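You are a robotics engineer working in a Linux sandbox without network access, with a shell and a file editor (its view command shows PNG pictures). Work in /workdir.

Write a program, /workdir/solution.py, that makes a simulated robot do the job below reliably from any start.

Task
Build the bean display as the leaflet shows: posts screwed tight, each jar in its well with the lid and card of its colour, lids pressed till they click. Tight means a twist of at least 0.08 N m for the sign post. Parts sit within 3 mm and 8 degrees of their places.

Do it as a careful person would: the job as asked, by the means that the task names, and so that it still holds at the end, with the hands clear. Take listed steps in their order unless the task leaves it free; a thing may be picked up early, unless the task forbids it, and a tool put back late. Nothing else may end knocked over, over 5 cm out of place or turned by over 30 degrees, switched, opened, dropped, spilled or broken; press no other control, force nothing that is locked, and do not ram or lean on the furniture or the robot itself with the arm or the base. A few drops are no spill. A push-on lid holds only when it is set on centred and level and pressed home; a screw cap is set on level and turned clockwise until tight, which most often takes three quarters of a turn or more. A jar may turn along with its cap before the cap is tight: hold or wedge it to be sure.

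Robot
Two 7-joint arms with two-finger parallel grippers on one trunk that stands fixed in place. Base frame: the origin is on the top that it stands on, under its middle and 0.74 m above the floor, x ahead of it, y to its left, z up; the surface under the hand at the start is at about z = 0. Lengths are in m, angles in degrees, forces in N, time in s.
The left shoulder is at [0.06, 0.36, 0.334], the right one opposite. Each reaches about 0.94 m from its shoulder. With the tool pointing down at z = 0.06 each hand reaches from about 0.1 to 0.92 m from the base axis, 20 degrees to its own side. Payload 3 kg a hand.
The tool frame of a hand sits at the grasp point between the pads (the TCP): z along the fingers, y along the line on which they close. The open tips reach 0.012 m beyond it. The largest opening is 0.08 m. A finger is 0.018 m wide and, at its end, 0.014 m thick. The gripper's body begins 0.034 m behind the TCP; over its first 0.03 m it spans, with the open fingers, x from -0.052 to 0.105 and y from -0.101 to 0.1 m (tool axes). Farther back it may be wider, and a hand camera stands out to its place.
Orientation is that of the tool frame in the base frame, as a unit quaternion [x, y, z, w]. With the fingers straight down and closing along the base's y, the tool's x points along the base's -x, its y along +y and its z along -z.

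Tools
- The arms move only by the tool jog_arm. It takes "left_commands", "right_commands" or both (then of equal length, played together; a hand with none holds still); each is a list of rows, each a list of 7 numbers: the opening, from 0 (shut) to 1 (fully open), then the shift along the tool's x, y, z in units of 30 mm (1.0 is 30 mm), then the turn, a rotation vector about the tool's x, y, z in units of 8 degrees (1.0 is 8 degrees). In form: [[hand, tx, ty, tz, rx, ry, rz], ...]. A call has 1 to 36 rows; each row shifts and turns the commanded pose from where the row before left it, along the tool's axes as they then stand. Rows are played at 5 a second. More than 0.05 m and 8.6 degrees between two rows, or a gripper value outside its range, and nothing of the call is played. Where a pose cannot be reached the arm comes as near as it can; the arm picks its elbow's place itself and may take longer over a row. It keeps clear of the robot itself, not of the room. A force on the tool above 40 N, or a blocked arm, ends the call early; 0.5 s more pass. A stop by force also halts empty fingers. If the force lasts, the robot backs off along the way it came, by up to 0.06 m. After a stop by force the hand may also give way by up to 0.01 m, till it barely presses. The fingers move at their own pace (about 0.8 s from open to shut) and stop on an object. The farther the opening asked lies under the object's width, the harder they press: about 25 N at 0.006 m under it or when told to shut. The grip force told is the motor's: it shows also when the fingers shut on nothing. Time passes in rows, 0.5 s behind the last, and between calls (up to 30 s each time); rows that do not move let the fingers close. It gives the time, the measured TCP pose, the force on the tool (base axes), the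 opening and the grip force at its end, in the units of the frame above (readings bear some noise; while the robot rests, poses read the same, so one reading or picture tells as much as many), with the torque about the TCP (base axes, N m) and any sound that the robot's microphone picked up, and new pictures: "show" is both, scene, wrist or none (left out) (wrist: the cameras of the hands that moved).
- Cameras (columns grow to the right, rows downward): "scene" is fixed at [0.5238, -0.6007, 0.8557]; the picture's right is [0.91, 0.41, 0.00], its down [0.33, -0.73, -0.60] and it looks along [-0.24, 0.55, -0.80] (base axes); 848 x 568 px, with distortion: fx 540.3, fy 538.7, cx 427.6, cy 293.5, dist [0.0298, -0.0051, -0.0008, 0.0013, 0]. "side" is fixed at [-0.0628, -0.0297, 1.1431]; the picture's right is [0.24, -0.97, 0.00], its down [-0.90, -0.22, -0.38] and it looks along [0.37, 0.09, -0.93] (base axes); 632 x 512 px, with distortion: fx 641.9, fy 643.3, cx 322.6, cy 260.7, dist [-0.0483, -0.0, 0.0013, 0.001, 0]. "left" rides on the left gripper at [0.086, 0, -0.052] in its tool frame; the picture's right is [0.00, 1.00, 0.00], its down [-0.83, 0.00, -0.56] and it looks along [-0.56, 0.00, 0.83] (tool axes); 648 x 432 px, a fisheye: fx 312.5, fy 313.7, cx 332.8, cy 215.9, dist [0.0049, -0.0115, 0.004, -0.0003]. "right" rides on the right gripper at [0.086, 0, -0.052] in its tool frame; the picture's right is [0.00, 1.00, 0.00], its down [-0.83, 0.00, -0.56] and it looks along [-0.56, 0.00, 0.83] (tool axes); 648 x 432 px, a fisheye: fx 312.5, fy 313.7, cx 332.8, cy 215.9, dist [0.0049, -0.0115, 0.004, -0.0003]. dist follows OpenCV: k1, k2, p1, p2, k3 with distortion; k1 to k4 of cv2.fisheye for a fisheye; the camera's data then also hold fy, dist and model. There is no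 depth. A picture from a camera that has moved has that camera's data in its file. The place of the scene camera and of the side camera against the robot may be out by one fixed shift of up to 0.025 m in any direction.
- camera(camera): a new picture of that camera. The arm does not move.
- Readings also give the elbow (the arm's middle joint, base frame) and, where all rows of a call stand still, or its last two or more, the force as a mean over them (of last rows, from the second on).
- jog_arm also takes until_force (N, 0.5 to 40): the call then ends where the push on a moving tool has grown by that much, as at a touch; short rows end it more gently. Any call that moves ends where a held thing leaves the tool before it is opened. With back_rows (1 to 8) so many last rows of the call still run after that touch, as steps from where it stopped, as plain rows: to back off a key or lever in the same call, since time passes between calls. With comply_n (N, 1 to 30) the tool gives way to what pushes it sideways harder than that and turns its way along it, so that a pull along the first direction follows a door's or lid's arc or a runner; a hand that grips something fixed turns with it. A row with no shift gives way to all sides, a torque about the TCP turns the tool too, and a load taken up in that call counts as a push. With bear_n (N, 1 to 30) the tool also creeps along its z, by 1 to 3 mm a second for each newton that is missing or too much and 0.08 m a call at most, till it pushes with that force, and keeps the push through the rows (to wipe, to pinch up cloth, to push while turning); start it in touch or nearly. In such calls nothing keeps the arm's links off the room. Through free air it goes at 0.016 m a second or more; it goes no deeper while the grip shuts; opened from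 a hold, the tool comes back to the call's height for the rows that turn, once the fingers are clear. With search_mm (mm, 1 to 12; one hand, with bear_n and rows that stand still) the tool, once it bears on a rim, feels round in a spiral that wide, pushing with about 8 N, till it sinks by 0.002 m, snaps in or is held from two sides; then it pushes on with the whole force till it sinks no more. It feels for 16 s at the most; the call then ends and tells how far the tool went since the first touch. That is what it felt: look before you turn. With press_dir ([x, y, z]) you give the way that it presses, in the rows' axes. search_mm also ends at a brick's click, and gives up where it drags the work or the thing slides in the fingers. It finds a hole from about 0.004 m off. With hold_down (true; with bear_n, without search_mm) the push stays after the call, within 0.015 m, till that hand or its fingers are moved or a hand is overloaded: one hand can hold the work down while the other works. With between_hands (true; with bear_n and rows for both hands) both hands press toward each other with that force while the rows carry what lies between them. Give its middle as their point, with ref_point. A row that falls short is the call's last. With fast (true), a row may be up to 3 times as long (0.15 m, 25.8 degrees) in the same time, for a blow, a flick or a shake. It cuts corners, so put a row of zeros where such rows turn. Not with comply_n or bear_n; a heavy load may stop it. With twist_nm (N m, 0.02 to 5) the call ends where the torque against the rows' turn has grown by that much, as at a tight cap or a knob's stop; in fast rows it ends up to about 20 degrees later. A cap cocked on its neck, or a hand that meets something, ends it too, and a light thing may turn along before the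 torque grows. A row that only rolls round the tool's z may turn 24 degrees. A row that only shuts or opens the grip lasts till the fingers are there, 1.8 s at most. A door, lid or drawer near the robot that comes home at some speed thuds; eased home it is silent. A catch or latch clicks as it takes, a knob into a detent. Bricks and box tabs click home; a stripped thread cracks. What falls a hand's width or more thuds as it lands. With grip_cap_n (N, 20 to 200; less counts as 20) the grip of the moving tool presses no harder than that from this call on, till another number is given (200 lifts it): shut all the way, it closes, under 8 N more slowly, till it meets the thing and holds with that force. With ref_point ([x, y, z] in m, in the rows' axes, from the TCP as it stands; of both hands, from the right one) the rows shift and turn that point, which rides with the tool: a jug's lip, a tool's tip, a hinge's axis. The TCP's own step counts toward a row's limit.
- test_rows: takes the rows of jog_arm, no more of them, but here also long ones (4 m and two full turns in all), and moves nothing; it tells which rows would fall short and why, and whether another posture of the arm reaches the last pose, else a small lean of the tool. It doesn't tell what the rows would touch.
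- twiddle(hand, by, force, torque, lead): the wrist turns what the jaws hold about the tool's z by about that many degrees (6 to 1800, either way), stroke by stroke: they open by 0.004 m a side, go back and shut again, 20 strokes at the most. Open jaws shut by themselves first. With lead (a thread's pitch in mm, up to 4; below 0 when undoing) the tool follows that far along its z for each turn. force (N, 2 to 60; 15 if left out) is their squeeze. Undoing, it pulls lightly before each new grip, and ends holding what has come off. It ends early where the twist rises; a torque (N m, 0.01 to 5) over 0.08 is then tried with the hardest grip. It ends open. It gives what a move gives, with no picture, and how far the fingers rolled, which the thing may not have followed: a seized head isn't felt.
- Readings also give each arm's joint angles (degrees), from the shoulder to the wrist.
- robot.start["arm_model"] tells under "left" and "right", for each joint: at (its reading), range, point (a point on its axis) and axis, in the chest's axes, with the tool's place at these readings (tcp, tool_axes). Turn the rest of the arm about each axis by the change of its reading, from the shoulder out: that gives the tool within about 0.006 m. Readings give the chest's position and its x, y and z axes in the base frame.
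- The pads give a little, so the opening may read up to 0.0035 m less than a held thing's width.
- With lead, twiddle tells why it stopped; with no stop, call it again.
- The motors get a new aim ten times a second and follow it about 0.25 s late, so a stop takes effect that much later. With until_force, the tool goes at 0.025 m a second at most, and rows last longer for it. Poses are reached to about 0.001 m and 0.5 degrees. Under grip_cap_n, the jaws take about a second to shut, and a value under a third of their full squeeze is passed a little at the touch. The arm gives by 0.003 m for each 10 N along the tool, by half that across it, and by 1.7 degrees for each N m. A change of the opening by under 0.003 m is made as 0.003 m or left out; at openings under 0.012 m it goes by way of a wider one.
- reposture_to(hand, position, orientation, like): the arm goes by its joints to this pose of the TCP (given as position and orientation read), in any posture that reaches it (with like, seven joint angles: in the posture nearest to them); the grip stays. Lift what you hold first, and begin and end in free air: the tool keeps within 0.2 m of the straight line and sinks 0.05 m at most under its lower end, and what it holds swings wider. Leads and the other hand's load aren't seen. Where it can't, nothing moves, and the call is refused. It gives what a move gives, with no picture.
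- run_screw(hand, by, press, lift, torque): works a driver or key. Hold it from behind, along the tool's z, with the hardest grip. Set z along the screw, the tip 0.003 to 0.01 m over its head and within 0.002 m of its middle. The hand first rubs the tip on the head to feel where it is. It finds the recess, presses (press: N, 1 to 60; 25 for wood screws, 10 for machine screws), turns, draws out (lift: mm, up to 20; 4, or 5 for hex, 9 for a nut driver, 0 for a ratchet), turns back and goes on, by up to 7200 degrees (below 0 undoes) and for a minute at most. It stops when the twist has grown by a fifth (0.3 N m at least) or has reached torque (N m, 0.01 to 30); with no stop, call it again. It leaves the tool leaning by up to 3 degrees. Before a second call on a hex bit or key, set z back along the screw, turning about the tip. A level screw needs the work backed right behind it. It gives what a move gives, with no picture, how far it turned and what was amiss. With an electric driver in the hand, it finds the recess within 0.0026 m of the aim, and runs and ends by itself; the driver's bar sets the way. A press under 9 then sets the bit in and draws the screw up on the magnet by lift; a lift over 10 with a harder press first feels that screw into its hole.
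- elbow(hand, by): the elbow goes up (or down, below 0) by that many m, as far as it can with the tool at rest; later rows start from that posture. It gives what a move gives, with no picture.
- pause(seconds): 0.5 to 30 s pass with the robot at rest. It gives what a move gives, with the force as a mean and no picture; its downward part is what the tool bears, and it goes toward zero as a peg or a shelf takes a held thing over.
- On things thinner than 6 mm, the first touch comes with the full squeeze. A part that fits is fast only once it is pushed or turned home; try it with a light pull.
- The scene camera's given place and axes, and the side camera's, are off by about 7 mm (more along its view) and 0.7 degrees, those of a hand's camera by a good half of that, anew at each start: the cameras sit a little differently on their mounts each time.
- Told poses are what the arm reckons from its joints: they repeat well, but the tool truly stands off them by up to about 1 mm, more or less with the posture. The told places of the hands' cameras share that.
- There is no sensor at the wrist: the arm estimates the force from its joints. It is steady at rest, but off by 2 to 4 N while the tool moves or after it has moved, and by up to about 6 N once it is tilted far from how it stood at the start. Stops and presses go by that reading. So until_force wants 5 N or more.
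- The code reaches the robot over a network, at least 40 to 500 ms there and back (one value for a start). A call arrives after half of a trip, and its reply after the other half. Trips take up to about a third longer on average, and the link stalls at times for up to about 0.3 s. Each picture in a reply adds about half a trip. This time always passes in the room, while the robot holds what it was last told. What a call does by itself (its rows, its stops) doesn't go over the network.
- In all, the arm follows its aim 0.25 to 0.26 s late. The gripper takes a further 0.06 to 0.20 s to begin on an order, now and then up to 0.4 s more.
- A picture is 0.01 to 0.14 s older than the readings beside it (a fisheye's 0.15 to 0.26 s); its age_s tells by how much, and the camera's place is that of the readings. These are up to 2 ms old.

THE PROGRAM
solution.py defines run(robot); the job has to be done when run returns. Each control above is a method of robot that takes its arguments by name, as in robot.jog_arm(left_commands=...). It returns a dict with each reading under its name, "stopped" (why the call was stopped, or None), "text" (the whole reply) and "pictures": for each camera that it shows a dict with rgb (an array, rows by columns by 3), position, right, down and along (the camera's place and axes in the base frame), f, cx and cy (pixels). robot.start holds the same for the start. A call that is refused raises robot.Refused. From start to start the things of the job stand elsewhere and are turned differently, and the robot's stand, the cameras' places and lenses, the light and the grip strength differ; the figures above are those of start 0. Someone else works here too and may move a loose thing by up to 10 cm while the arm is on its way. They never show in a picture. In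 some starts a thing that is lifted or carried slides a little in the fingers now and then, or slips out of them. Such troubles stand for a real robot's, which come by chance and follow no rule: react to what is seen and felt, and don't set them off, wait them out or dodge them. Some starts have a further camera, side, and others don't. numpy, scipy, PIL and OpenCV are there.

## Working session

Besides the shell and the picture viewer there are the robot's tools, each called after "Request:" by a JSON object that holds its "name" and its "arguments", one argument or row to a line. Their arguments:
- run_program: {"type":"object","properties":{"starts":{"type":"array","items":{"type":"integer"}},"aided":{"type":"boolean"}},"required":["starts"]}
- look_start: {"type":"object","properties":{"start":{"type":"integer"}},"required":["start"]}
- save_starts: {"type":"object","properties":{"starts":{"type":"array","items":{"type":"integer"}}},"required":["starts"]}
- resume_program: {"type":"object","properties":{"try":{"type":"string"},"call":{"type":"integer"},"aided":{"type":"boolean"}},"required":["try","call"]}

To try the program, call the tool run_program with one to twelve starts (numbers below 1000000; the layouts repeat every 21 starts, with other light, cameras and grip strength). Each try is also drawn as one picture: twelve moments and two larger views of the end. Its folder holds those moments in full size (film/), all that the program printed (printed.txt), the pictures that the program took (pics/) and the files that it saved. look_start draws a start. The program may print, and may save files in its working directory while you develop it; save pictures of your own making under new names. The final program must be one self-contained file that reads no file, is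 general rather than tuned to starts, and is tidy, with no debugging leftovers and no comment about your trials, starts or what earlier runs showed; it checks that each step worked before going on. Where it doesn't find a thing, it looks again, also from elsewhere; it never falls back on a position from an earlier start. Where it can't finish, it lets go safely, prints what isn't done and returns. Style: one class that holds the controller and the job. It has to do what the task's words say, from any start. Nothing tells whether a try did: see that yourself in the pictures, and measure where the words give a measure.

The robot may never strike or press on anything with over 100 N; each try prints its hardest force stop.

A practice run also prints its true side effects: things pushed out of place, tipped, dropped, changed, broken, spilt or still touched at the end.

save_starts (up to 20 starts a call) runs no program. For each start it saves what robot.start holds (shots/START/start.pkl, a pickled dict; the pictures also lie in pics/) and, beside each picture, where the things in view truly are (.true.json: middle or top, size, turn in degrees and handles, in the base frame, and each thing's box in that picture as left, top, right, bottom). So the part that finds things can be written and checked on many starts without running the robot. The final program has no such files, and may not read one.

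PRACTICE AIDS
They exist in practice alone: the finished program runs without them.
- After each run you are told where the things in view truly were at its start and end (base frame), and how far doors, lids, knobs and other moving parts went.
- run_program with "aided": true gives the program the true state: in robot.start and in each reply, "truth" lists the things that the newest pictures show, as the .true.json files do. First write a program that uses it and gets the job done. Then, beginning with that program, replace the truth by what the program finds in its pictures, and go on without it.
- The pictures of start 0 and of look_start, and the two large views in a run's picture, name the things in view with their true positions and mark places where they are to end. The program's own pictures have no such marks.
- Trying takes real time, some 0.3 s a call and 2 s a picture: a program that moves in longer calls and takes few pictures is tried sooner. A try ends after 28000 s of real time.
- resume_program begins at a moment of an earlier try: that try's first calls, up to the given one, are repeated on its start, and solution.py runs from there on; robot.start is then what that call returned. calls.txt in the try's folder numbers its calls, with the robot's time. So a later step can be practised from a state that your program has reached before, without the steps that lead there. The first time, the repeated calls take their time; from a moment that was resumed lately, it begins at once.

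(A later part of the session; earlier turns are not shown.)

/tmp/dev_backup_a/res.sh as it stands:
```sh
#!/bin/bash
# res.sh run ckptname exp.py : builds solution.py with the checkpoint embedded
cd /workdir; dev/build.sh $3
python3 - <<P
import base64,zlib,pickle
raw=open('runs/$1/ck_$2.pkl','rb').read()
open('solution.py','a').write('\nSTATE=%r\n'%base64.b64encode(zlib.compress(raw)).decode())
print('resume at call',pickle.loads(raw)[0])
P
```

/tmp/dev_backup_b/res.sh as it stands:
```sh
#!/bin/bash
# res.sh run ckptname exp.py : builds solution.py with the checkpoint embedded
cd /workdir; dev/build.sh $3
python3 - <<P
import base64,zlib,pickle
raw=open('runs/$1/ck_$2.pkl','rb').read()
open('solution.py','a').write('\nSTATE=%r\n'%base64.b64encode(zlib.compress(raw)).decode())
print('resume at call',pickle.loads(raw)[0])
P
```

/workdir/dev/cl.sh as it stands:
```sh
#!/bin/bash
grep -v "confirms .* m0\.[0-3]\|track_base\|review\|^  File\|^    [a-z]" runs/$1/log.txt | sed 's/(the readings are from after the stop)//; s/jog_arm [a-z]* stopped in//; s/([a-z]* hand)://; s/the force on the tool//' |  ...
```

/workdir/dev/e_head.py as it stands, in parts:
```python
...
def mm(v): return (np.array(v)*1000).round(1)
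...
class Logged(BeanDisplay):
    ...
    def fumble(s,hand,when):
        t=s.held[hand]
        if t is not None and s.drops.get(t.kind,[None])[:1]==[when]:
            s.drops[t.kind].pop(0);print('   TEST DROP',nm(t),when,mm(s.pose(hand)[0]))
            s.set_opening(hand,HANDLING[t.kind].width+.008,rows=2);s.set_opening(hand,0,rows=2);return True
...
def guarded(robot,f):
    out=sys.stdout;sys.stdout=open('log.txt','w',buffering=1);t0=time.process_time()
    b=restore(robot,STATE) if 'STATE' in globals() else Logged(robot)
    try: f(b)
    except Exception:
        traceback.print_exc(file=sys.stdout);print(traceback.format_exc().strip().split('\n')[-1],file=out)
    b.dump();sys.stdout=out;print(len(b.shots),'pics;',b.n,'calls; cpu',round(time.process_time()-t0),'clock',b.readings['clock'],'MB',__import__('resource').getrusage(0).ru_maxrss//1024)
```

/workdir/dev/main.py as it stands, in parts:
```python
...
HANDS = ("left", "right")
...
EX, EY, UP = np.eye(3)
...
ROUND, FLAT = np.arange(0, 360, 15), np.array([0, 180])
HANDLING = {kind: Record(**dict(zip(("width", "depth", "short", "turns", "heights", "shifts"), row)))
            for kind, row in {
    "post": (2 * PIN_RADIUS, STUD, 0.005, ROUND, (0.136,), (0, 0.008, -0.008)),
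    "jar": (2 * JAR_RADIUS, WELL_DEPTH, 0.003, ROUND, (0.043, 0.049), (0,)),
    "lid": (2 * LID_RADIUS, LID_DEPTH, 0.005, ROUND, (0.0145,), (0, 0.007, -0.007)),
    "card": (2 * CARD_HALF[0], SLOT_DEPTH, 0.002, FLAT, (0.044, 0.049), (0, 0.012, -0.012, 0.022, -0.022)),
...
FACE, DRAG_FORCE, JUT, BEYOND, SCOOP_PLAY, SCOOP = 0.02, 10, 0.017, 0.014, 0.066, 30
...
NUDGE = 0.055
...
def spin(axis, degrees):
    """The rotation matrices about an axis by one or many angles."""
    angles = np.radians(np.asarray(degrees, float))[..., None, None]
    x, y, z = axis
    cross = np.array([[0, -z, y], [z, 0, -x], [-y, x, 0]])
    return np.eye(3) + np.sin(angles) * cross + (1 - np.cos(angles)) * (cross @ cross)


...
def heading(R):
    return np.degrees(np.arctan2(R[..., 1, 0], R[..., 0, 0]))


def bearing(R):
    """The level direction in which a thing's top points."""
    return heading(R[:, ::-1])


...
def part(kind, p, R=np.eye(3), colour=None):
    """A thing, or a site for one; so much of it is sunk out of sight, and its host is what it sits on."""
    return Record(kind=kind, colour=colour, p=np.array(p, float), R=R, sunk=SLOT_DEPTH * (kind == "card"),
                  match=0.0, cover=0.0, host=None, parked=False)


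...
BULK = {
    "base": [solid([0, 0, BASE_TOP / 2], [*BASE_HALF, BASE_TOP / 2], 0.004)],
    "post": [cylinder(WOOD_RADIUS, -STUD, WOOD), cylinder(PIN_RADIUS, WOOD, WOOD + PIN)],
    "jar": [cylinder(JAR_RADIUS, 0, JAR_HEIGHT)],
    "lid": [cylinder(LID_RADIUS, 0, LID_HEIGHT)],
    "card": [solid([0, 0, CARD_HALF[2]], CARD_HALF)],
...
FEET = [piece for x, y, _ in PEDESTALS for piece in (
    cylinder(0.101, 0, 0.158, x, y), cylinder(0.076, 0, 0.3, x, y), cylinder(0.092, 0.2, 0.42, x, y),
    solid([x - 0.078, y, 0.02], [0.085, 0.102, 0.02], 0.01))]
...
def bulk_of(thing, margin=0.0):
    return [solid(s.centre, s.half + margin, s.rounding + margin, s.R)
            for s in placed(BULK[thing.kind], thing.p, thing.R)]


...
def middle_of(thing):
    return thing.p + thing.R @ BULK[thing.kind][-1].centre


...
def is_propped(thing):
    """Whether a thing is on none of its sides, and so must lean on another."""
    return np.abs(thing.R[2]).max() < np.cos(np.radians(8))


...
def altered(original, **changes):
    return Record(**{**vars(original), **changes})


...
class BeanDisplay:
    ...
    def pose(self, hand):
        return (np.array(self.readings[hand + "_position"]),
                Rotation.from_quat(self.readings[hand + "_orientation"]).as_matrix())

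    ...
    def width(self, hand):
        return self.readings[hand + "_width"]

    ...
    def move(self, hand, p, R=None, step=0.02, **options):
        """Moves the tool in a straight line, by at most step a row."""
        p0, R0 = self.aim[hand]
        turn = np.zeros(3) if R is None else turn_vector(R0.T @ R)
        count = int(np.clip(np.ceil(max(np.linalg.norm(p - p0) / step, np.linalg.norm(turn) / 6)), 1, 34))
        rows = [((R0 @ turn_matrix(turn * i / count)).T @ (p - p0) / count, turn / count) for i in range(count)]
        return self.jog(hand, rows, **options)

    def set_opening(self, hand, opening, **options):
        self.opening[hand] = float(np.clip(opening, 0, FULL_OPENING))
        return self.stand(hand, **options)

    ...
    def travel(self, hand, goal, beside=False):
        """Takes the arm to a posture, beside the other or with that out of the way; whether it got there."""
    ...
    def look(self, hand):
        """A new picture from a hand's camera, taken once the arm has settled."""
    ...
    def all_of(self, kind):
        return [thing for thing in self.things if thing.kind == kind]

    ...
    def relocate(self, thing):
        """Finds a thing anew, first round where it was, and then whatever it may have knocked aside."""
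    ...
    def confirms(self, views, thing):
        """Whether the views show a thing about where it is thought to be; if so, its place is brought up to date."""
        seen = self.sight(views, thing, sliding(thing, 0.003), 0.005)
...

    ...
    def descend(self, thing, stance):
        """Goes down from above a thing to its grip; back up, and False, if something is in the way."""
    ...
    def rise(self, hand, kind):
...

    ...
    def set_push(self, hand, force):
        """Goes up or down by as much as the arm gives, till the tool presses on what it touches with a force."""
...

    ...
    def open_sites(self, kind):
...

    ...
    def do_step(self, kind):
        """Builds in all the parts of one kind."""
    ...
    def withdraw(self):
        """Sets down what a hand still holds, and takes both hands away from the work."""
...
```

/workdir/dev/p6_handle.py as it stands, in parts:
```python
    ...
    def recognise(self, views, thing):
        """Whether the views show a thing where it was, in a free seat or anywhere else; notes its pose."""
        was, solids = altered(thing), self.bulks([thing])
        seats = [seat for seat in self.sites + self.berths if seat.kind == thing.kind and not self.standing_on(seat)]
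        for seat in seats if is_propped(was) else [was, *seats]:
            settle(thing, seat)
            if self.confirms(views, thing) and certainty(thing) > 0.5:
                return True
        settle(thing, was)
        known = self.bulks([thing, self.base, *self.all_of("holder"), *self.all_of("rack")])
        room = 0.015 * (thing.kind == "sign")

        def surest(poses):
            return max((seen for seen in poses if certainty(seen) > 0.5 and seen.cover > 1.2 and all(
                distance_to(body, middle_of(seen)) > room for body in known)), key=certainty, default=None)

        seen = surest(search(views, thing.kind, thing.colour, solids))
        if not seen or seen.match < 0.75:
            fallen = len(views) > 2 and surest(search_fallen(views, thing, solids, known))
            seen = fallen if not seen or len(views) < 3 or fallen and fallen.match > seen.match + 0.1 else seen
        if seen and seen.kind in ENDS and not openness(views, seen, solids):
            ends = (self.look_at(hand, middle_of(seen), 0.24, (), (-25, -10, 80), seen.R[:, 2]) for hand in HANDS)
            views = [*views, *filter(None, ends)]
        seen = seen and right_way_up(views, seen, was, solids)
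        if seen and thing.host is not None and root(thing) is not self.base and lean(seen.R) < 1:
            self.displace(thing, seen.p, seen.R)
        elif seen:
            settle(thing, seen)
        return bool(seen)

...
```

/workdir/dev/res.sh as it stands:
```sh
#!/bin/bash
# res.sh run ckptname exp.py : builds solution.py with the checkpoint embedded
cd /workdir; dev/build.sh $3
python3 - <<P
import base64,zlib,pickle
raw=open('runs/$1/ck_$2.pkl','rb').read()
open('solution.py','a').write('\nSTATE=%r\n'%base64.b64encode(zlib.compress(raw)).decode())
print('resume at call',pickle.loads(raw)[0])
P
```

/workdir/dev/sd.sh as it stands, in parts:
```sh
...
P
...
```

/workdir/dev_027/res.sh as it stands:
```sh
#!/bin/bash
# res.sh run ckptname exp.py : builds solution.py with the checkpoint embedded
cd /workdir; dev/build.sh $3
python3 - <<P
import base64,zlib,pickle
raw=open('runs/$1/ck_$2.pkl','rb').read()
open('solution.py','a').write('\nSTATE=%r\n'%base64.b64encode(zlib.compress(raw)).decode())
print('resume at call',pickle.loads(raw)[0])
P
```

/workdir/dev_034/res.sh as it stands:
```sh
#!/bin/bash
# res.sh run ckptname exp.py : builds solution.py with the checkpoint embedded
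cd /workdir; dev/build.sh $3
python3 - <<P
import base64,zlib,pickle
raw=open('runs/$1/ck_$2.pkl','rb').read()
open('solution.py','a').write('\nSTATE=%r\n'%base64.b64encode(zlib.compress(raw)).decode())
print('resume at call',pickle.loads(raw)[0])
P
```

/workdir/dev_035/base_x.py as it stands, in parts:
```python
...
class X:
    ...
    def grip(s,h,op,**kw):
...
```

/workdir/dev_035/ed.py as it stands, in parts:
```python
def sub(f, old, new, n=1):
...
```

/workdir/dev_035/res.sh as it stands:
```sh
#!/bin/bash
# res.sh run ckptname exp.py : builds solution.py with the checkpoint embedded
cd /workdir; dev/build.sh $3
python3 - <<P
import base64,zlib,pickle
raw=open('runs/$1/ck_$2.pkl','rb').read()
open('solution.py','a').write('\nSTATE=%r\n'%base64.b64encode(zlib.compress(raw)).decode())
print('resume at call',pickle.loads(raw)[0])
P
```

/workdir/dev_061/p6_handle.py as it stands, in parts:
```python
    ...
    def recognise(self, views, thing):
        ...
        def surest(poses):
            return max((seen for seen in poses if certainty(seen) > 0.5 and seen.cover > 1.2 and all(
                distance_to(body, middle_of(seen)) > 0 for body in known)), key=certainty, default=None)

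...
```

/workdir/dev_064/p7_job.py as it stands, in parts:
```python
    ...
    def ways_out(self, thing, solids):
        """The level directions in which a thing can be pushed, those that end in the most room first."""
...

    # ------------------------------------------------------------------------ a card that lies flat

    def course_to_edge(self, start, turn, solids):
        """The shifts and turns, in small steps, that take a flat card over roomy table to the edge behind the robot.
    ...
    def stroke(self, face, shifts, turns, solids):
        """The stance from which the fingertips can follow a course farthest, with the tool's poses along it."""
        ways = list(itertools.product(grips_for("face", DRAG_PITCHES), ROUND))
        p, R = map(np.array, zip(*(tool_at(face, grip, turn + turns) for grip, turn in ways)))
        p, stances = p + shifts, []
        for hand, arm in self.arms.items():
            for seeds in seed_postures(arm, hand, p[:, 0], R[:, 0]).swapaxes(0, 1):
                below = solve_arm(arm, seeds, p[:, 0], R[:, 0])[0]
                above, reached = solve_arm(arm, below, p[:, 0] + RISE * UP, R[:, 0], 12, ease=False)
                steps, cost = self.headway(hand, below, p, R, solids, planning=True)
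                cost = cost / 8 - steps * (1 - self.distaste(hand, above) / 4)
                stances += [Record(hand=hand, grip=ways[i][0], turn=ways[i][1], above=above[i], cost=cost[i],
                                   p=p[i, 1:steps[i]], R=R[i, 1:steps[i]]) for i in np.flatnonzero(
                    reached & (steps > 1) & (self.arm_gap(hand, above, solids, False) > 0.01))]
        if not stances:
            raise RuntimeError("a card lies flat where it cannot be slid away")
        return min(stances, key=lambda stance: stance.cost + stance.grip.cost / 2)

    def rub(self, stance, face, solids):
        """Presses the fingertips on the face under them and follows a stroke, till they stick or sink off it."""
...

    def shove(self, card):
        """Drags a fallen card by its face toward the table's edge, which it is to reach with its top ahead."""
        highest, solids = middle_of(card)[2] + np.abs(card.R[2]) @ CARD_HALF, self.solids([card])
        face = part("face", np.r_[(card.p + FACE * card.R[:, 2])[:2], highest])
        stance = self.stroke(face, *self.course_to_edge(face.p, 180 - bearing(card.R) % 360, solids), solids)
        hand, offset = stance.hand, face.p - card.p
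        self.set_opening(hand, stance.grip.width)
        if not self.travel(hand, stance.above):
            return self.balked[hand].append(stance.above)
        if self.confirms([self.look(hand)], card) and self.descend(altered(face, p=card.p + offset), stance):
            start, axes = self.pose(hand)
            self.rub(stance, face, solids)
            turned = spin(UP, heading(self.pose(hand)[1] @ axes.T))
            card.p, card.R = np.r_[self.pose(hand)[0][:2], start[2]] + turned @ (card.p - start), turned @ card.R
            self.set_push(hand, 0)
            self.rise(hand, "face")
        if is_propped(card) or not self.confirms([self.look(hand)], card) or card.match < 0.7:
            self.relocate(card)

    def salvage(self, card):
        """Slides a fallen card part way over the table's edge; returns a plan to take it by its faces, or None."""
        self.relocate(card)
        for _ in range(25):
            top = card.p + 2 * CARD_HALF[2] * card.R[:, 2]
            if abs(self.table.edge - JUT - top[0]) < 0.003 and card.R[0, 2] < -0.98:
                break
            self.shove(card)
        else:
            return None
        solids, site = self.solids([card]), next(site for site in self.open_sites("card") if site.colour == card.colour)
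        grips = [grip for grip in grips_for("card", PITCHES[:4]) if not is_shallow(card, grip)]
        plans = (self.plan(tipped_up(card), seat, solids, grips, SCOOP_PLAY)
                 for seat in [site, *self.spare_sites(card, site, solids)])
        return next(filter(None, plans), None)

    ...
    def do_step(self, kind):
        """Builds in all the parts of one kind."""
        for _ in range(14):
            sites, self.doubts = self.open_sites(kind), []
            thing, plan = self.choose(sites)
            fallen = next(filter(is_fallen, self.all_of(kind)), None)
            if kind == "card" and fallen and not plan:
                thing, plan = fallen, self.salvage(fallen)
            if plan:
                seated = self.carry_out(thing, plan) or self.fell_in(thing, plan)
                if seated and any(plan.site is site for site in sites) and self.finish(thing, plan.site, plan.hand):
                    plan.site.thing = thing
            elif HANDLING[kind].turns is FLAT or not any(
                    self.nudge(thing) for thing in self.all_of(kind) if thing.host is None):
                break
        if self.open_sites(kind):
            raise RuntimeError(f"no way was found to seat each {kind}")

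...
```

```bash
cd /workdir/dev && python3 - <<'P'
from ed import *
s=open('p7_job.py').read()
a=s.index('    def shove(self, card):');b=s.index('    def salvage(self, card):')
s=s[:a]+'''    def shove(self, thing):
        """Drags a fallen thing by its face: a card toward the table's edge, top ahead, the sign toward open table."""
        highest, solids = middle_of(thing)[2] + np.abs(thing.R[2]) @ BULK[thing.kind][0].half, self.solids([thing])
        face = part("face", np.r_[(thing.p + FACE * thing.R[:, 2])[:2], highest])
        if thing.kind == "card":
            course = self.course_to_edge(face.p, 180 - bearing(thing.R) % 360, solids)
        else:
            course = np.linspace(0, NUDGE * [*self.ways_out(thing, solids[1:] + FEET), EX][0], 7), np.zeros(7)
        stance = self.stroke(face, *course, solids)
        hand, offset = stance.hand, face.p - thing.p
        self.set_opening(hand, stance.grip.width)
        if not self.travel(hand, stance.above):
            return self.balked[hand].append(stance.above)
        if self.confirms([self.look(hand)], thing) and self.descend(altered(face, p=thing.p + offset), stance):
            start, axes = self.pose(hand)
            self.rub(stance, face, solids)
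            turned = spin(UP, heading(self.pose(hand)[1] @ axes.T))
            thing.p, thing.R = np.r_[self.pose(hand)[0][:2], start[2]] + turned @ (thing.p - start), turned @ thing.R
            self.set_push(hand, 0)
            self.rise(hand, "face")
        if is_propped(thing) or not self.confirms([self.look(hand)], thing) or thing.match < 0.7:
            self.relocate(thing)

'''+s[b:]
s=s.replace('"a card lies flat where it cannot be slid away"','"a part lies flat where it cannot be slid away"')
s=s.replace('-- a card that lies flat','-- a part that lies flat')
s=s.replace('''            elif HANDLING[kind].turns is FLAT or not any(''','''            elif kind == "sign" and fallen:
                self.shove(fallen)
            elif HANDLING[kind].turns is FLAT or not any(''')
open('p7_job.py','w').write(s)
P
cd ..; dev/sd.sh 063_start159 580 sign over 0.004 0.012
```

```text
resume at call 580
```

Request:
{"name": "resume_program", "arguments": {
  "try": "063_start159",
  "call": 580
}}

```text
start 159: the program ran to its end; ended at 1505 s after 64 calls; force stops 0; side effects: none; picture: runs/066_start159/film.png
truly, at the start (base frame, m): house blend jar middle [0.457, 0.09, 0.031], turned 124.0 degrees; house blend card middle [0.35, -0.543, 0.028], turned -63.0 degrees; highland coffee jar middle [0.456, -0.114, 0.031], turned 12.0 degrees; highland coffee card middle [0.314, -0.472, 0.028], turned -63.0 degrees; filter coffee jar middle [0.449, -0.031, 0.031], turned 24.0 degrees; filter coffee card middle [0.4, -0.518, 0.028], turned -63.0 degrees; valley coffee jar middle [0.142, 0.233, 0.031], turned 55.0 degrees; valley coffee card middle [0.364, -0.447, 0.028], turned -63.0 degrees; brass finial middle [0.078, 0.048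, 0.013], turned 120.0 degrees; brass finial middle [0.119, -0.145, 0.013], turned -122.0 degrees; header sign middle [0.375, -0.192, 0.023], turned -90.0 degrees; jar lid middle [0.23, -0.498, 0.008], turned 72.0 degrees; jar lid middle [0.127, -0.212, 0.008], turned 47.0 degrees; jar lid middle [0.222, -0.415, 0.008], turned -14.0 degrees; jar lid middle [0.445, -0.233, 0.008], turned -41.0 degrees; sign post middle [0.32, 0.148, 0.09], turned -105.0 degrees
truly, at the end (base frame, m): house blend jar middle [0.264, -0.026, 0.045], turned -129.0 degrees; house blend card middle [0.214, -0.029, 0.037], turned -88.0 degrees; highland coffee jar middle [0.267, -0.109, 0.045], turned 14.0 degrees; highland coffee card middle [0.217, -0.112, 0.037], turned 92.0 degrees; filter coffee jar middle [0.271, -0.195, 0.045], turned 26.0 degrees; filter coffee card middle [0.22, -0.196, 0.037], turned 92.0 degrees; valley coffee jar middle [0.275, -0.28, 0.045], turned 174.0 degrees; valley coffee card middle [0.224, -0.281, 0.037], turned 92.0 degrees; brass finial middle [0.078, 0.048, 0.013], turned 120.0 degrees; brass finial middle [0.119, -0.145, 0.013], turned -122.0 degrees; header sign middle [0.309, -0.15, 0.146], turned -88.0 degrees; jar lid middle [0.264, -0.026, 0.074], turned -95.0 degrees; jar lid middle [0.267, -0.109, 0.074], turned 63.0 degrees; jar lid middle [0.271, -0.195, 0.074], turned 63.0 degrees; jar lid middle [0.275, -0.28, 0.074], turned 142.0 degrees; sign post middle [0.304, 0.014, 0.1], turned -111.0 degrees
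12 pics; 644 calls; cpu 54 clock 1504.5 MB 204
```

```bash
cd /workdir && dev/cl.sh 066_start159
```

```text
-- ckpt 580 == sign [ 375.7 -192.     0. ] -> [ 309.8 -150.8  123. ] right pitch 0 grip [ 0.   0.  49.5] cost 4.9 t=1333 cpu=2
      #1 confirms sign m0.59 c1.70 d[-0.7  0.2  0. ] r[ 0.    0.   -0.11]
   TEST DROP sign over [ 313.5 -138.2  284.6]
   [598] heard thud
   STOW
   RELOCATE sign
1371 s: looking for the sign
   FOUND [130.1   3.9   9. ] lean 90.0 0.12
   CARRY_OUT FAILED
-- ckpt 609 == sign [ 443.6 -133.8    9. ] -> [ 309.8 -150.8  123. ] right pitch 0 grip [ 9.   0.  22.5] cost 8.6 t=1391 cpu=36
      #5 confirms sign m0.83 c0.78 d[-0.3  1.6  0. ] r[-0.    0.    0.03]
      #7 take_aim v2 m0.76 c1.11 d[ 1.9 -2.7 -0.6] r0.4 lean0.2
   [631]  row 34  FORCE [ 318.4 -148.3  145.3] [-0.6  0.6  1.6]
   [631] lower True off [ 0.2 -0.1 -0.8] F [-0.6  0.6  1.6] w 0.0447
      #9 seen_in v2 m0.63 c1.13 d[-0.2  0.5 -0.1] r0.1 lean0.3
      #11 finish v2 m0.61 c1.16 d[-1.   0.3  0. ] r0.6 lean0.6
DONE
```

View /workdir/runs/066_start159/film.png

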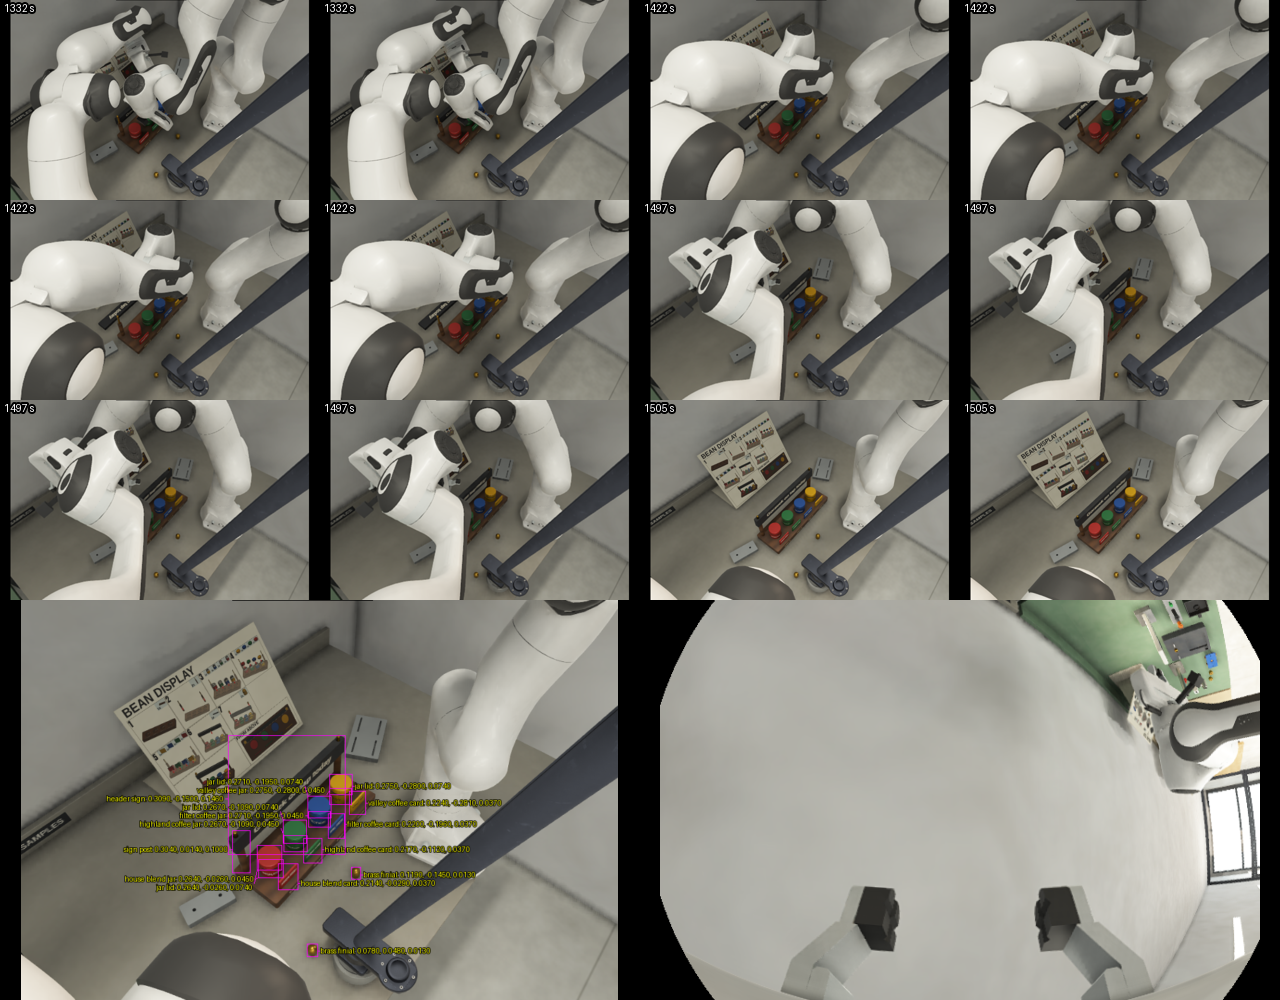

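```bash
cd /workdir && cat > dev/sd2.sh <<'S'
#!/bin/bash
# sd2.sh RUN CKPT "[(dx,dy,dz,yaw),...]": repeated deliberate sign drops
cd /workdir; cat > dev/exp.py <<P
def run(robot):
    def f(b):
        try:
            b.readings.update(robot.start);b.aim={h:b.pose(h) for h in HANDS};b.opening={h:b.width(h) for h in HANDS};b.trail={h:[] for h in HANDS};b.watcher=None
            tv=b.travel
            def travel(hand,goal,*a):
                r=tv(hand,goal,*a)
                if r and b.held[hand] is not None and b.drops['sign']==['over']:
                    b.move(hand,b.aim[hand][0]+[*o[:2],0],spin(UP,o[3])@b.aim[hand][1]);b.move(hand,b.aim[hand][0]+o[2]*UP,until_force=7)
                    b.fumble(hand,'over');return False
                return r
            Logged.travel=lambda s,*a:travel(*a)
            site=b.open_sites('sign')[0]
            for o in $3:
                print('#####',o);site.thing=None;b.drops={'sign':['over']};b.balked={h:[] for h in HANDS}
                b.do_step('sign');print('DONE',[(mm(u['centre']),u['tilt']) for u in b.readings.get('truth') or [] if u['name']=='header sign'])
        finally:
            b.withdraw()
    guarded(robot,f)
P
dev/res.sh $1 $2 dev/exp.py
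S
chmod +x dev/sd2.sh; dev/sd2.sh 063_start159 580 "[(-0.035,0.0,-0.04,0),(0.07,0,0,0),(0.0,0.0,0,4),(0.003,0.012,0,0),(-0.012,0,0,0),(0.025,0,0,0)]"
```

```text
resume at call 580
```

Request:
{"name": "resume_program", "arguments": {
  "try": "063_start159",
  "call": 580,
  "aided": true
}}

```text
start 159: the program ran to its end; ended at 2142 s after 186 calls; force stops 0; side effects: none; picture: runs/067_start159/film.png
truly, at the start (base frame, m): house blend jar middle [0.457, 0.09, 0.031], turned 124.0 degrees; house blend card middle [0.35, -0.543, 0.028], turned -63.0 degrees; highland coffee jar middle [0.456, -0.114, 0.031], turned 12.0 degrees; highland coffee card middle [0.314, -0.472, 0.028], turned -63.0 degrees; filter coffee jar middle [0.449, -0.031, 0.031], turned 24.0 degrees; filter coffee card middle [0.4, -0.518, 0.028], turned -63.0 degrees; valley coffee jar middle [0.142, 0.233, 0.031], turned 55.0 degrees; valley coffee card middle [0.364, -0.447, 0.028], turned -63.0 degrees; brass finial middle [0.078, 0.048, 0.013], turned 120.0 degrees; brass finial middle [0.119, -0.145, 0.013], turned -122.0 degrees; header sign middle [0.375, -0.192, 0.023], turned -90.0 degrees; jar lid middle [0.23, -0.498, 0.008], turned 72.0 degrees; jar lid middle [0.127, -0.212, 0.008], turned 47.0 degrees; jar lid middle [0.222, -0.415, 0.008], turned -14.0 degrees; jar lid middle [0.445, -0.233, 0.008], turned -41.0 degrees; sign post middle [0.32, 0.148, 0.09], turned -105.0 degrees
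truly, at the end (base frame, m): house blend jar middle [0.265, -0.025, 0.045], turned -129.0 degrees; house blend card middle [0.214, -0.029, 0.037], turned -88.0 degrees; highland coffee jar middle [0.268, -0.109, 0.045], turned 14.0 degrees; highland coffee card middle [0.217, -0.111, 0.037], turned 92.0 degrees; filter coffee jar middle [0.271, -0.195, 0.045], turned 27.0 degrees; filter coffee card middle [0.22, -0.196, 0.037], turned 92.0 degrees; valley coffee jar middle [0.274, -0.279, 0.045], turned 174.0 degrees; valley coffee card middle [0.224, -0.281, 0.037], turned 92.0 degrees; brass finial middle [0.078, 0.048, 0.013], turned 120.0 degrees; brass finial middle [0.119, -0.145, 0.013], turned -122.0 degrees; header sign middle [0.251, -0.143, 0.09], turned -90.0 degrees; jar lid middle [0.265, -0.025, 0.074], turned -95.0 degrees; jar lid middle [0.268, -0.109, 0.074], turned 63.0 degrees; jar lid middle [0.271, -0.195, 0.074], turned 63.0 degrees; jar lid middle [0.274, -0.279, 0.074], turned 142.0 degrees; sign post middle [0.304, 0.014, 0.1], turned -111.0 degrees
RuntimeError: the sign was lost
40 pics; 766 calls; cpu 513 clock 2141.7 MB 210
```

```bash
cd /workdir && dev/cl.sh 067_start159
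```

```text
##### (-0.035, 0.0, -0.04, 0)
-- ckpt 580 == sign [ 375.7 -192.     0. ] -> [ 309.8 -150.8  123. ] right pitch 0 grip [ 0.   0.  49.5] cost 4.9 t=1333 cpu=2
      #1 confirms sign m0.57 c1.70 d[-0.8 -0.1  0. ] r[ 0.   0.  -0.1]
   TEST DROP sign over [ 273.9 -150.7  244.8]
   [599] heard thud
   STOW
   RELOCATE sign
1372 s: looking for the sign
Traceback (most recent call last):
RuntimeError: the sign was lost
```

```bash
cd /workdir && ls runs/067_start159/pics | grep png | tr '\n' ' '; cd dev; python3 - <<'P'
import cv2,glob,numpy as np
F=sorted(glob.glob('/workdir/runs/067_start159/pics/*.png'));F=[f for f in F if 'scene' not in f and 'side' not in f and '/000' not in f][2:8]
I=[cv2.resize(cv2.imread(f),None,fx=.75,fy=.75) for f in F];print(F)
cv2.imwrite('out/m.png',np.vstack([np.hstack(I[:3]),np.hstack(I[3:])]))
P
sed -n 126,137p p2_vision.py; sed -n 175,254p p2_vision.py
```

```text
633_right.png 638_right.png 641_left.png 655_right.png 658_right.png 660_right.png 667_left.png 670_left.png 674_left.png 677_left.png 682_right.png 688_left.png 693_right.png 697_right.png 702_left.png 708_right.png 712_left.png 717_right.png 721_right.png 727_right.png 730_right.png 735_left.png 740_right.png 744_right.png 747_right.png 753_left.png 756_left.png 759_left.png 766_right.png 772_left.png 778_right.png 783_right.png 787_left.png 793_right.png 797_left.png 802_right.png 806_right.png 812_right.png 815_right.png 820_left.png 825_right.png ['/workdir/runs/067_start159/pics/641_left.png', '/workdir/runs/067_start159/pics/655_right.png', '/workdir/runs/067_start159/pics/658_right.png', '/workdir/runs/067_start159/pics/660_right.png', '/workdir/runs/067_start159/pics/667_left.png', '/workdir/runs/067_start159/pics/670_left.png']


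def paint_maps(rgb):
    """For each paint, how much each pixel of a picture without colour cast looks like it, from 0 to 255."""
    hue, saturation, value = cv2.split(cv2.cvtColor(cv2.GaussianBlur(rgb, (0, 0), 0.7), cv2.COLOR_RGB2HSV))
    around = cv2.resize(cv2.medianBlur(np.minimum(value[::4, ::4], 255).astype(np.uint8), 51), value.shape[::-1])
    maps = {"dark": ramp(value / (around + 1.0), 0.85, 0.4) * ramp(saturation, 0.42, 0.3)}
    for paint, (middle, width, least) in PAINTS.items():
        depth = 0.45 * ramp(saturation, 0.1, 0.17) + 0.55 * ramp(saturation, 0.75 * least, 1.25 * least)
        maps[paint] = ramp(np.abs((hue - middle + 180) % 360 - 180), width + 3, width - 3) * depth * ramp(value, 8, 16)
    return {paint: np.rint(255 * likeness).astype(np.uint8) for paint, likeness in maps.items()}

def showing(view, thing, solids):
    """Which samples of a thing's outline a view shows, and how many it would if nothing were in the way."""
    outline = OUTLINES[thing.kind]
    toward = unit((view.p - thing.p) @ thing.R - outline.point)
    rows = np.flatnonzero(((outline.own * toward).sum(1) > GLARE.get(thing.kind, 0))
                          & ((outline.other * toward).sum(1) <= 0) & (outline.point[:, 2] >= thing.sunk))
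    points = outline.point[rows] @ thing.R.T + thing.p
    return rows[in_frame(view, project(view, points)) & ~hidden(view.p, points, view.solids + solids)], len(rows)


def find_edges(view, thing, rows, reach):
    """How far from the outline's samples, in pixels, the picture has their edges, and how surely."""
    outline = OUTLINES[thing.kind]
    points = outline.point[rows] @ thing.R.T + thing.p
    pixels = project(view, points)
    slopes = (project(view, points[:, None] + 1e-4 * np.eye(3)) - pixels[:, None]) / 1e-4
    along = unit(np.einsum("ni,nij->nj", outline.tangent[rows] @ thing.R.T, slopes))
    across = along[:, ::-1] * [-1, 1]
    steps = np.arange(-2 * np.ceil(reach) - 6, 2 * np.ceil(reach) + 7) / 2
    line = pixels[:, None] + steps[:, None] * across[:, None]
    profile = sum(sample(view.rgb, line + shift * along[:, None]) for shift in (-0.7, 0, 0.7)) / (3 * view.grey)
    change = 2 * gaussian_filter1d(profile, 1.6, axis=1, order=1)
    strength = np.linalg.norm(change, axis=2)
    brightening = change.sum(2) / (profile.sum(2) + 30)
    fitting = ramp(-brightening, 0.01, 0.06)
    for paint in set(outline.paint[rows]) - {"shade"}:
        these = outline.paint[rows] == paint
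        likeness = sample(view.maps[thing.colour if paint == "own" else paint], line[these]) / 255
        inside, outside = np.roll(likeness, 3, 1), np.roll(likeness, -5, 1)
        fitting[these] = (ramp(inside, 0.1, 0.4) * ramp(brightening[these], 0.01, 0.06) if paint in DARKER
                          else ramp(inside - outside, 0.05, 0.6))
    peak = (strength >= np.roll(strength, 1, 1)) & (strength > np.roll(strength, -1, 1)) & (np.abs(steps) <= reach)
    fitting *= peak * ramp(strength, 2, 5)
    best = (fitting * np.sqrt(strength) * np.exp(-(steps / reach) ** 2)).argmax(1).clip(1, len(steps) - 2)
    before, at, after = (strength[np.arange(len(rows)), best + shift] for shift in (-1, 0, 1))
    offset = steps[best] + np.clip(0.25 * (before - after) / np.minimum(before - 2 * at + after, -1e-6), -0.5, 0.5)
    pull = np.einsum("nij,nj->ni", slopes, across)
    return offset, fitting[np.arange(len(rows)), best], np.c_[pull, np.radians(np.cross(points - thing.p, pull))]


def fit(views, thing, freedom, error, solids):
    """A copy of a thing that may be off by some error, moved so that its outline lies on the pictures' edges.

    Each row of freedom is a likely shift and turn. The copy's match is the share that was found of its
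    outline's samples in sight, and its cover how many whole outlines those make.
    """
    thing = altered(thing)
    moved = np.zeros(len(freedom))
    widest = np.array([max(4.0, error * view.focal[0] / np.linalg.norm(thing.p - view.p)) for view in views])
    for reaches in np.geomspace(widest, 2, 4 + (widest > 12).any()):
        shown = [(view, *showing(view, thing, solids)) for view in views]
        found = [(*find_edges(view, thing, rows, reach), np.full(len(rows), reach))
                 for (view, rows, _), reach in zip(shown, reaches) if len(rows) > 5]
        if not found:
            return altered(thing, match=0.0, cover=0.0, samples=0)
        offset, sure, pull, reach = (np.concatenate(column) for column in zip(*found))
        pull, step = pull @ freedom.T, np.zeros(len(freedom))
        for share in (0.6, 0.4, 0.25, 0.2):
            weight = sure / (1 + ((offset - pull @ step) / share / reach) ** 2) / (reach / 2) ** 2
            step = np.linalg.solve((pull.T * weight) @ pull + np.eye(len(freedom)), pull.T @ (weight * offset) - moved)
        moved += step
        thing.p, thing.R = thing.p + step @ freedom[:, :3], turn_matrix(step @ freedom[:, 3:]) @ thing.R
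        thing.match = np.mean(sure * ramp(np.abs(offset - pull @ step), 2.2, 1.0))
        thing.cover, thing.samples = sum(len(rows) / max(whole, 1) for _, rows, whole in shown), len(sure)
    return thing


def certainty(thing):
    return thing.match * thing.cover / (thing.cover + 0.3)


def support(thing):
    """The evidence for a fitted pose: samples that were found count for it, and those that were not against."""
    return (thing.match - 0.4) * thing.samples


def free(*spreads):
    """The freedom of a pose whose six parts may be off by so much."""
    return np.diag(spreads)[np.flatnonzero(spreads)]
```

View /workdir/dev/out/m.png

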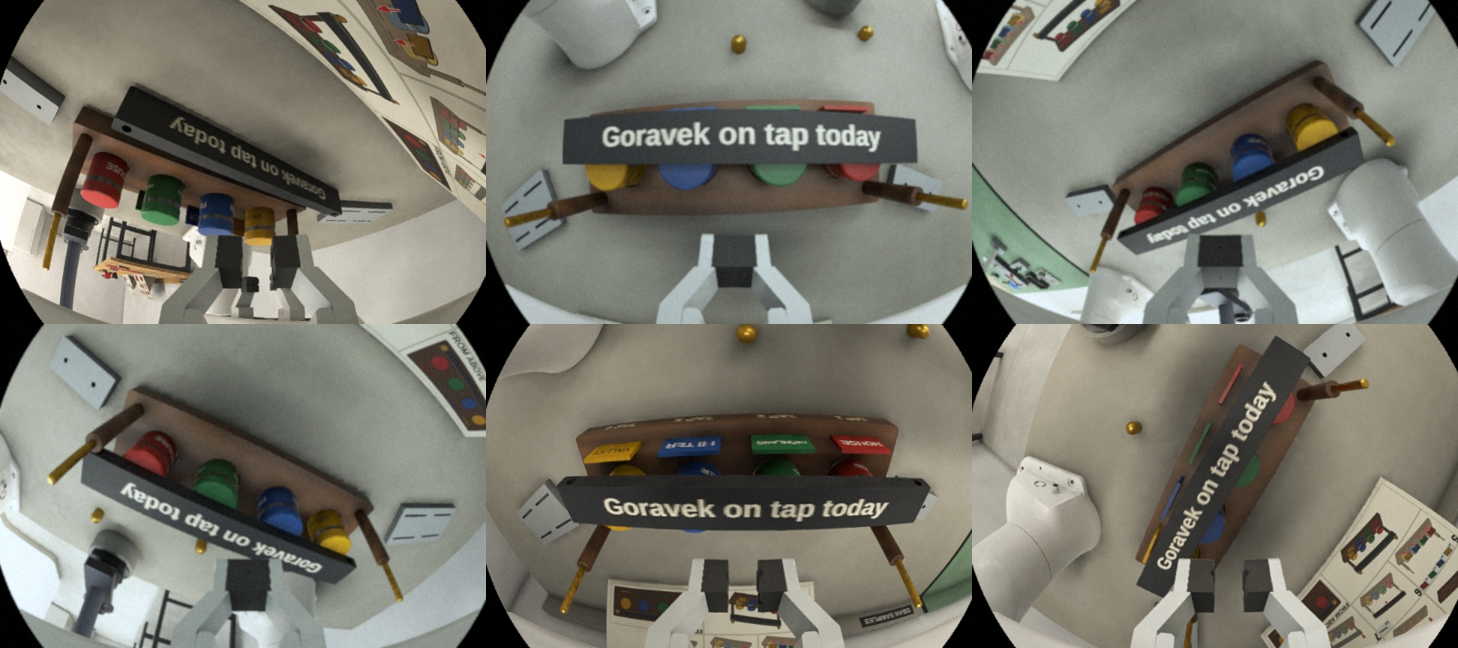

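```bash
cd /workdir/dev && python3 - <<'P'
from ed import *
sub('p6_handle.py','''        room = 0.015 * (thing.kind == "sign")
''','''        known += bulk_of(*self.all_of("leaflet"), 0.015) if thing.kind == "sign" else []
''')
sub('p6_handle.py','> room for body','> 0 for body')
P
cd ..; dev/sd2.sh 063_start159 580 "[(-0.035,0.0,-0.04,0),(0.07,0,0,0),(0.0,0.0,0,4),(0.003,0.012,0,0),(-0.012,0,0,0),(0.025,0,0,0)]"
```

```text
resume at call 580
```

Request:
{"name": "resume_program", "arguments": {
  "try": "063_start159",
  "call": 580,
  "aided": true
}}

```text
start 159: the program ran to its end; ended at 2146 s after 271 calls; force stops 0; side effects: none; picture: runs/068_start159/film.png
truly, at the start (base frame, m): house blend jar middle [0.457, 0.09, 0.031], turned 124.0 degrees; house blend card middle [0.35, -0.543, 0.028], turned -63.0 degrees; highland coffee jar middle [0.456, -0.114, 0.031], turned 12.0 degrees; highland coffee card middle [0.314, -0.472, 0.028], turned -63.0 degrees; filter coffee jar middle [0.449, -0.031, 0.031], turned 24.0 degrees; filter coffee card middle [0.4, -0.518, 0.028], turned -63.0 degrees; valley coffee jar middle [0.142, 0.233, 0.031], turned 55.0 degrees; valley coffee card middle [0.364, -0.447, 0.028], turned -63.0 degrees; brass finial middle [0.078, 0.048, 0.013], turned 120.0 degrees; brass finial middle [0.119, -0.145, 0.013], turned -122.0 degrees; header sign middle [0.375, -0.192, 0.023], turned -90.0 degrees; jar lid middle [0.23, -0.498, 0.008], turned 72.0 degrees; jar lid middle [0.127, -0.212, 0.008], turned 47.0 degrees; jar lid middle [0.222, -0.415, 0.008], turned -14.0 degrees; jar lid middle [0.445, -0.233, 0.008], turned -41.0 degrees; sign post middle [0.32, 0.148, 0.09], turned -105.0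 degrees
truly, at the end (base frame, m): house blend jar middle [0.266, -0.026, 0.045], turned -126.0 degrees; house blend card middle [0.214, -0.029, 0.037], turned -88.0 degrees; highland coffee jar middle [0.267, -0.109, 0.045], turned 14.0 degrees; highland coffee card middle [0.217, -0.112, 0.037], turned 92.0 degrees; filter coffee jar middle [0.271, -0.196, 0.046], turned 25.0 degrees; filter coffee card middle [0.22, -0.196, 0.037], turned 92.0 degrees; valley coffee jar middle [0.275, -0.28, 0.045], turned 174.0 degrees; valley coffee card middle [0.224, -0.281, 0.037], turned 92.0 degrees; brass finial middle [0.078, 0.048, 0.013], turned 120.0 degrees; brass finial middle [0.119, -0.145, 0.013], turned -122.0 degrees; header sign middle [0.358, -0.185, 0.061], turned -25.0 degrees; jar lid middle [0.266, -0.026, 0.074], turned -92.0 degrees; jar lid middle [0.267, -0.109, 0.074], turned 63.0 degrees; jar lid middle [0.27, -0.198, 0.075], turned 62.0 degrees; jar lid middle [0.275, -0.28, 0.074], turned 141.0 degrees; sign post middle [0.304, 0.014, 0.1], turned -111.0 degrees
RuntimeError: the sign was lost
57 pics; 851 calls; cpu 328 clock 2146.2 MB 200
```

```bash
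cd /workdir && dev/cl.sh 068_start159
```

```text
##### (-0.035, 0.0, -0.04, 0)
-- ckpt 580 == sign [ 375.7 -192.     0. ] -> [ 309.8 -150.8  123. ] right pitch 0 grip [ 0.   0.  49.5] cost 4.9 t=1333 cpu=1
      #0 confirms sign m0.41 c0.70 d[0.5 0.1 0. ] r[0.   0.   0.37]
      #1 confirms sign m0.59 c1.70 d[-0.8 -0.1  0. ] r[ 0.    0.   -0.12]
   TEST DROP sign over [ 274.2 -149.8  244.7]
   [599] heard thud
   STOW
   RELOCATE sign
1373 s: looking for the sign
   FOUND [ 4.6  3.6 81.6] lean 1.0 0.13
   CARRY_OUT FAILED
-- ckpt 607 == sign [ 278.6 -146.6   81.6] -> [ 309.8 -150.8  123. ] left pitch 0 grip [ 0.  0. 38.] cost 1.0 t=1386 cpu=18
      #5 confirms sign m0.71 c0.68 d[0.2 0.6 0. ] r[ 0.   0.  -0.1]
      #7 take_aim v2 m0.65 c1.24 d[-0.   0.2  0.4] r0.2 lean0.2 TRUE[ 0.4 -0.7 -0.6] t0
   [627]  row 5  FORCE [ 310.  -152.   218.1] [-1.8  0.7  0.3]
   [628]  row 12  it sank and bears again, or is held from two sides [ 309.9 -150.7  161.3] [-0.2 -0.8  0.5]
       {'clock': 1445.5, 'the left tool went since the first touch': [-0.0001, 0.0013, -0.0568]}
   [630] bear 8 {'search_mm': 3} sank -56.8 went [ -0.1   1.3 -56.3] F [-0.2 -0.7 -0.2]
   [630] lower True off [-0.1  1.1  1.5] F [-0.2 -0.7 -0.2] w 0.018
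      #9 seen_in v2 m0.63 c1.09 d[ 0.3 -1.4 -0.2] r2.1 lean0.1 TRUE[-0.1 -0.2 -0.8] t0
      #11 finish v2 m0.69 c1.56 d[-0.  -0.6  0.8] r1.2 lean1.2 TRUE[ 0.2 -0.5 -0.3] t0
DONE [(array([ 310., -152.,  146.]), 0)]
##### (0.07, 0, 0, 0)
-- ckpt 636 == sign [ 309.8 -151.   123. ] -> [ 309.8 -151.   123. ] left pitch 0 grip [ 0.  0. 38.] cost 1.5 t=1456 cpu=22
      #12 confirms sign m0.82 c0.62 d[ 0.4 -1.3  0. ] r[0.   0.   0.17]
   [645] SHORT left by [-2.6 -1.5 -1.2] [-0.06 -1.38 -0.21] at [ 377.3 -153.2  271.6] q [ 57.8  12.4   0.8 111.7  -1.5  55.2 -28.7] | []
   [646] SHORT left by [-2.6 -1.5 -1.1] [-0.06 -1.38 -0.21] at [ 377.3 -153.2  271.7] q [ 57.8  12.4   0.8 111.7  -1.5  55.1 -28.7] | []
   TEST DROP sign over [ 377.3 -153.2  271.7]
   [647] heard thud
   [647] SHORT left by [-2.8 -2.  -0.6] [ 0.02 -1.13 -0.05] at [ 377.1 -153.7  272.2] q [ 57.8  12.5   0.8 111.5  -1.4  55.4 -28.6] | ['heard: thud']
   STOW
   RELOCATE sign
1476 s: looking for the sign
      #14 confirms sign m0.64 c1.47 d[3.7 2.  0. ] r[0.   0.   0.07]
   FOUND [3.7 2.  0. ] lean 1.0 0.64
   CARRY_OUT FAILED
-- ckpt 654 == sign [ 382.1 -150.8    0. ] -> [ 309.8 -151.   123. ] right pitch 15 grip [ -0.  -20.   49.5] cost 7.7 t=1487 cpu=23
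      #15 confirms sign m0.52 c0.78 d[2.  1.8 0. ] r[0.  0.  0.4]
      #17 take_aim v2 m0.72 c1.17 d[0.1 0.1 1.1] r0.4 lean0.4 TRUE[-0.6 -1.8 -0.6] t1
   [674]  row 34  FORCE [ 310.6 -169.2  173. ] [-0.6  2.1  0.7]
   [674] lower True off [0.3 1.1 1.4] F [-0.6  2.1  0.7] w 0.0177
      #19 seen_in v2 m0.70 c1.00 d[ 0.1 -1.4 -0.6] r0.4 lean0.1 TRUE[-0.6 -0.8 -0.5] t1
      #21 finish v2 m0.69 c1.65 d[-0.9 -0.8  0.3] r0.2 lean0.2 TRUE[ 0.  -0.3  0.2] t0
DONE [(array([ 309., -152.,  146.]), 0)]
##### (0.0, 0.0, 0, 4)
-- ckpt 680 == sign [ 309.9 -151.   123. ] -> [ 309.9 -151.   123. ] left pitch 0 grip [ 0.  0. 38.] cost 1.9 t=1542 cpu=27
      #22 confirms sign m0.74 c0.61 d[ 0.1 -1.9  0. ] r[ 0.   0.  -0.4]
   TEST DROP sign over [ 310.  -150.6  274.4]
   [694] heard thud
   STOW
   RELOCATE sign
1568 s: looking for the sign
Traceback (most recent call last):
RuntimeError: the sign was lost
```

```bash
cd /workdir/dev; cat > m6.py <<'P'
import cv2,glob,numpy as np,sys
F=sorted(glob.glob(f'/workdir/runs/{sys.argv[1]}/pics/*.png'),key=lambda f:int(f.split('/')[-1].split('_')[0]));k=int(sys.argv[2]);F=[f for f in F if 'scene' not in f and 'side' not in f and '/000' not in f][k:k+6]
I=[cv2.resize(cv2.imread(f),None,fx=.7,fy=.7) for f in F];print([f.split('/')[-1] for f in F])
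I+=[0*I[0]]*(6-len(I))
cv2.imwrite('out/m.png',np.vstack([np.hstack(I[:3]),np.hstack(I[3:])]))
P
python3 m6.py 068_start159 24
```

```text
['754_left.png', '756_left.png', '761_right.png', '763_right.png', '768_left.png', '774_right.png']
```

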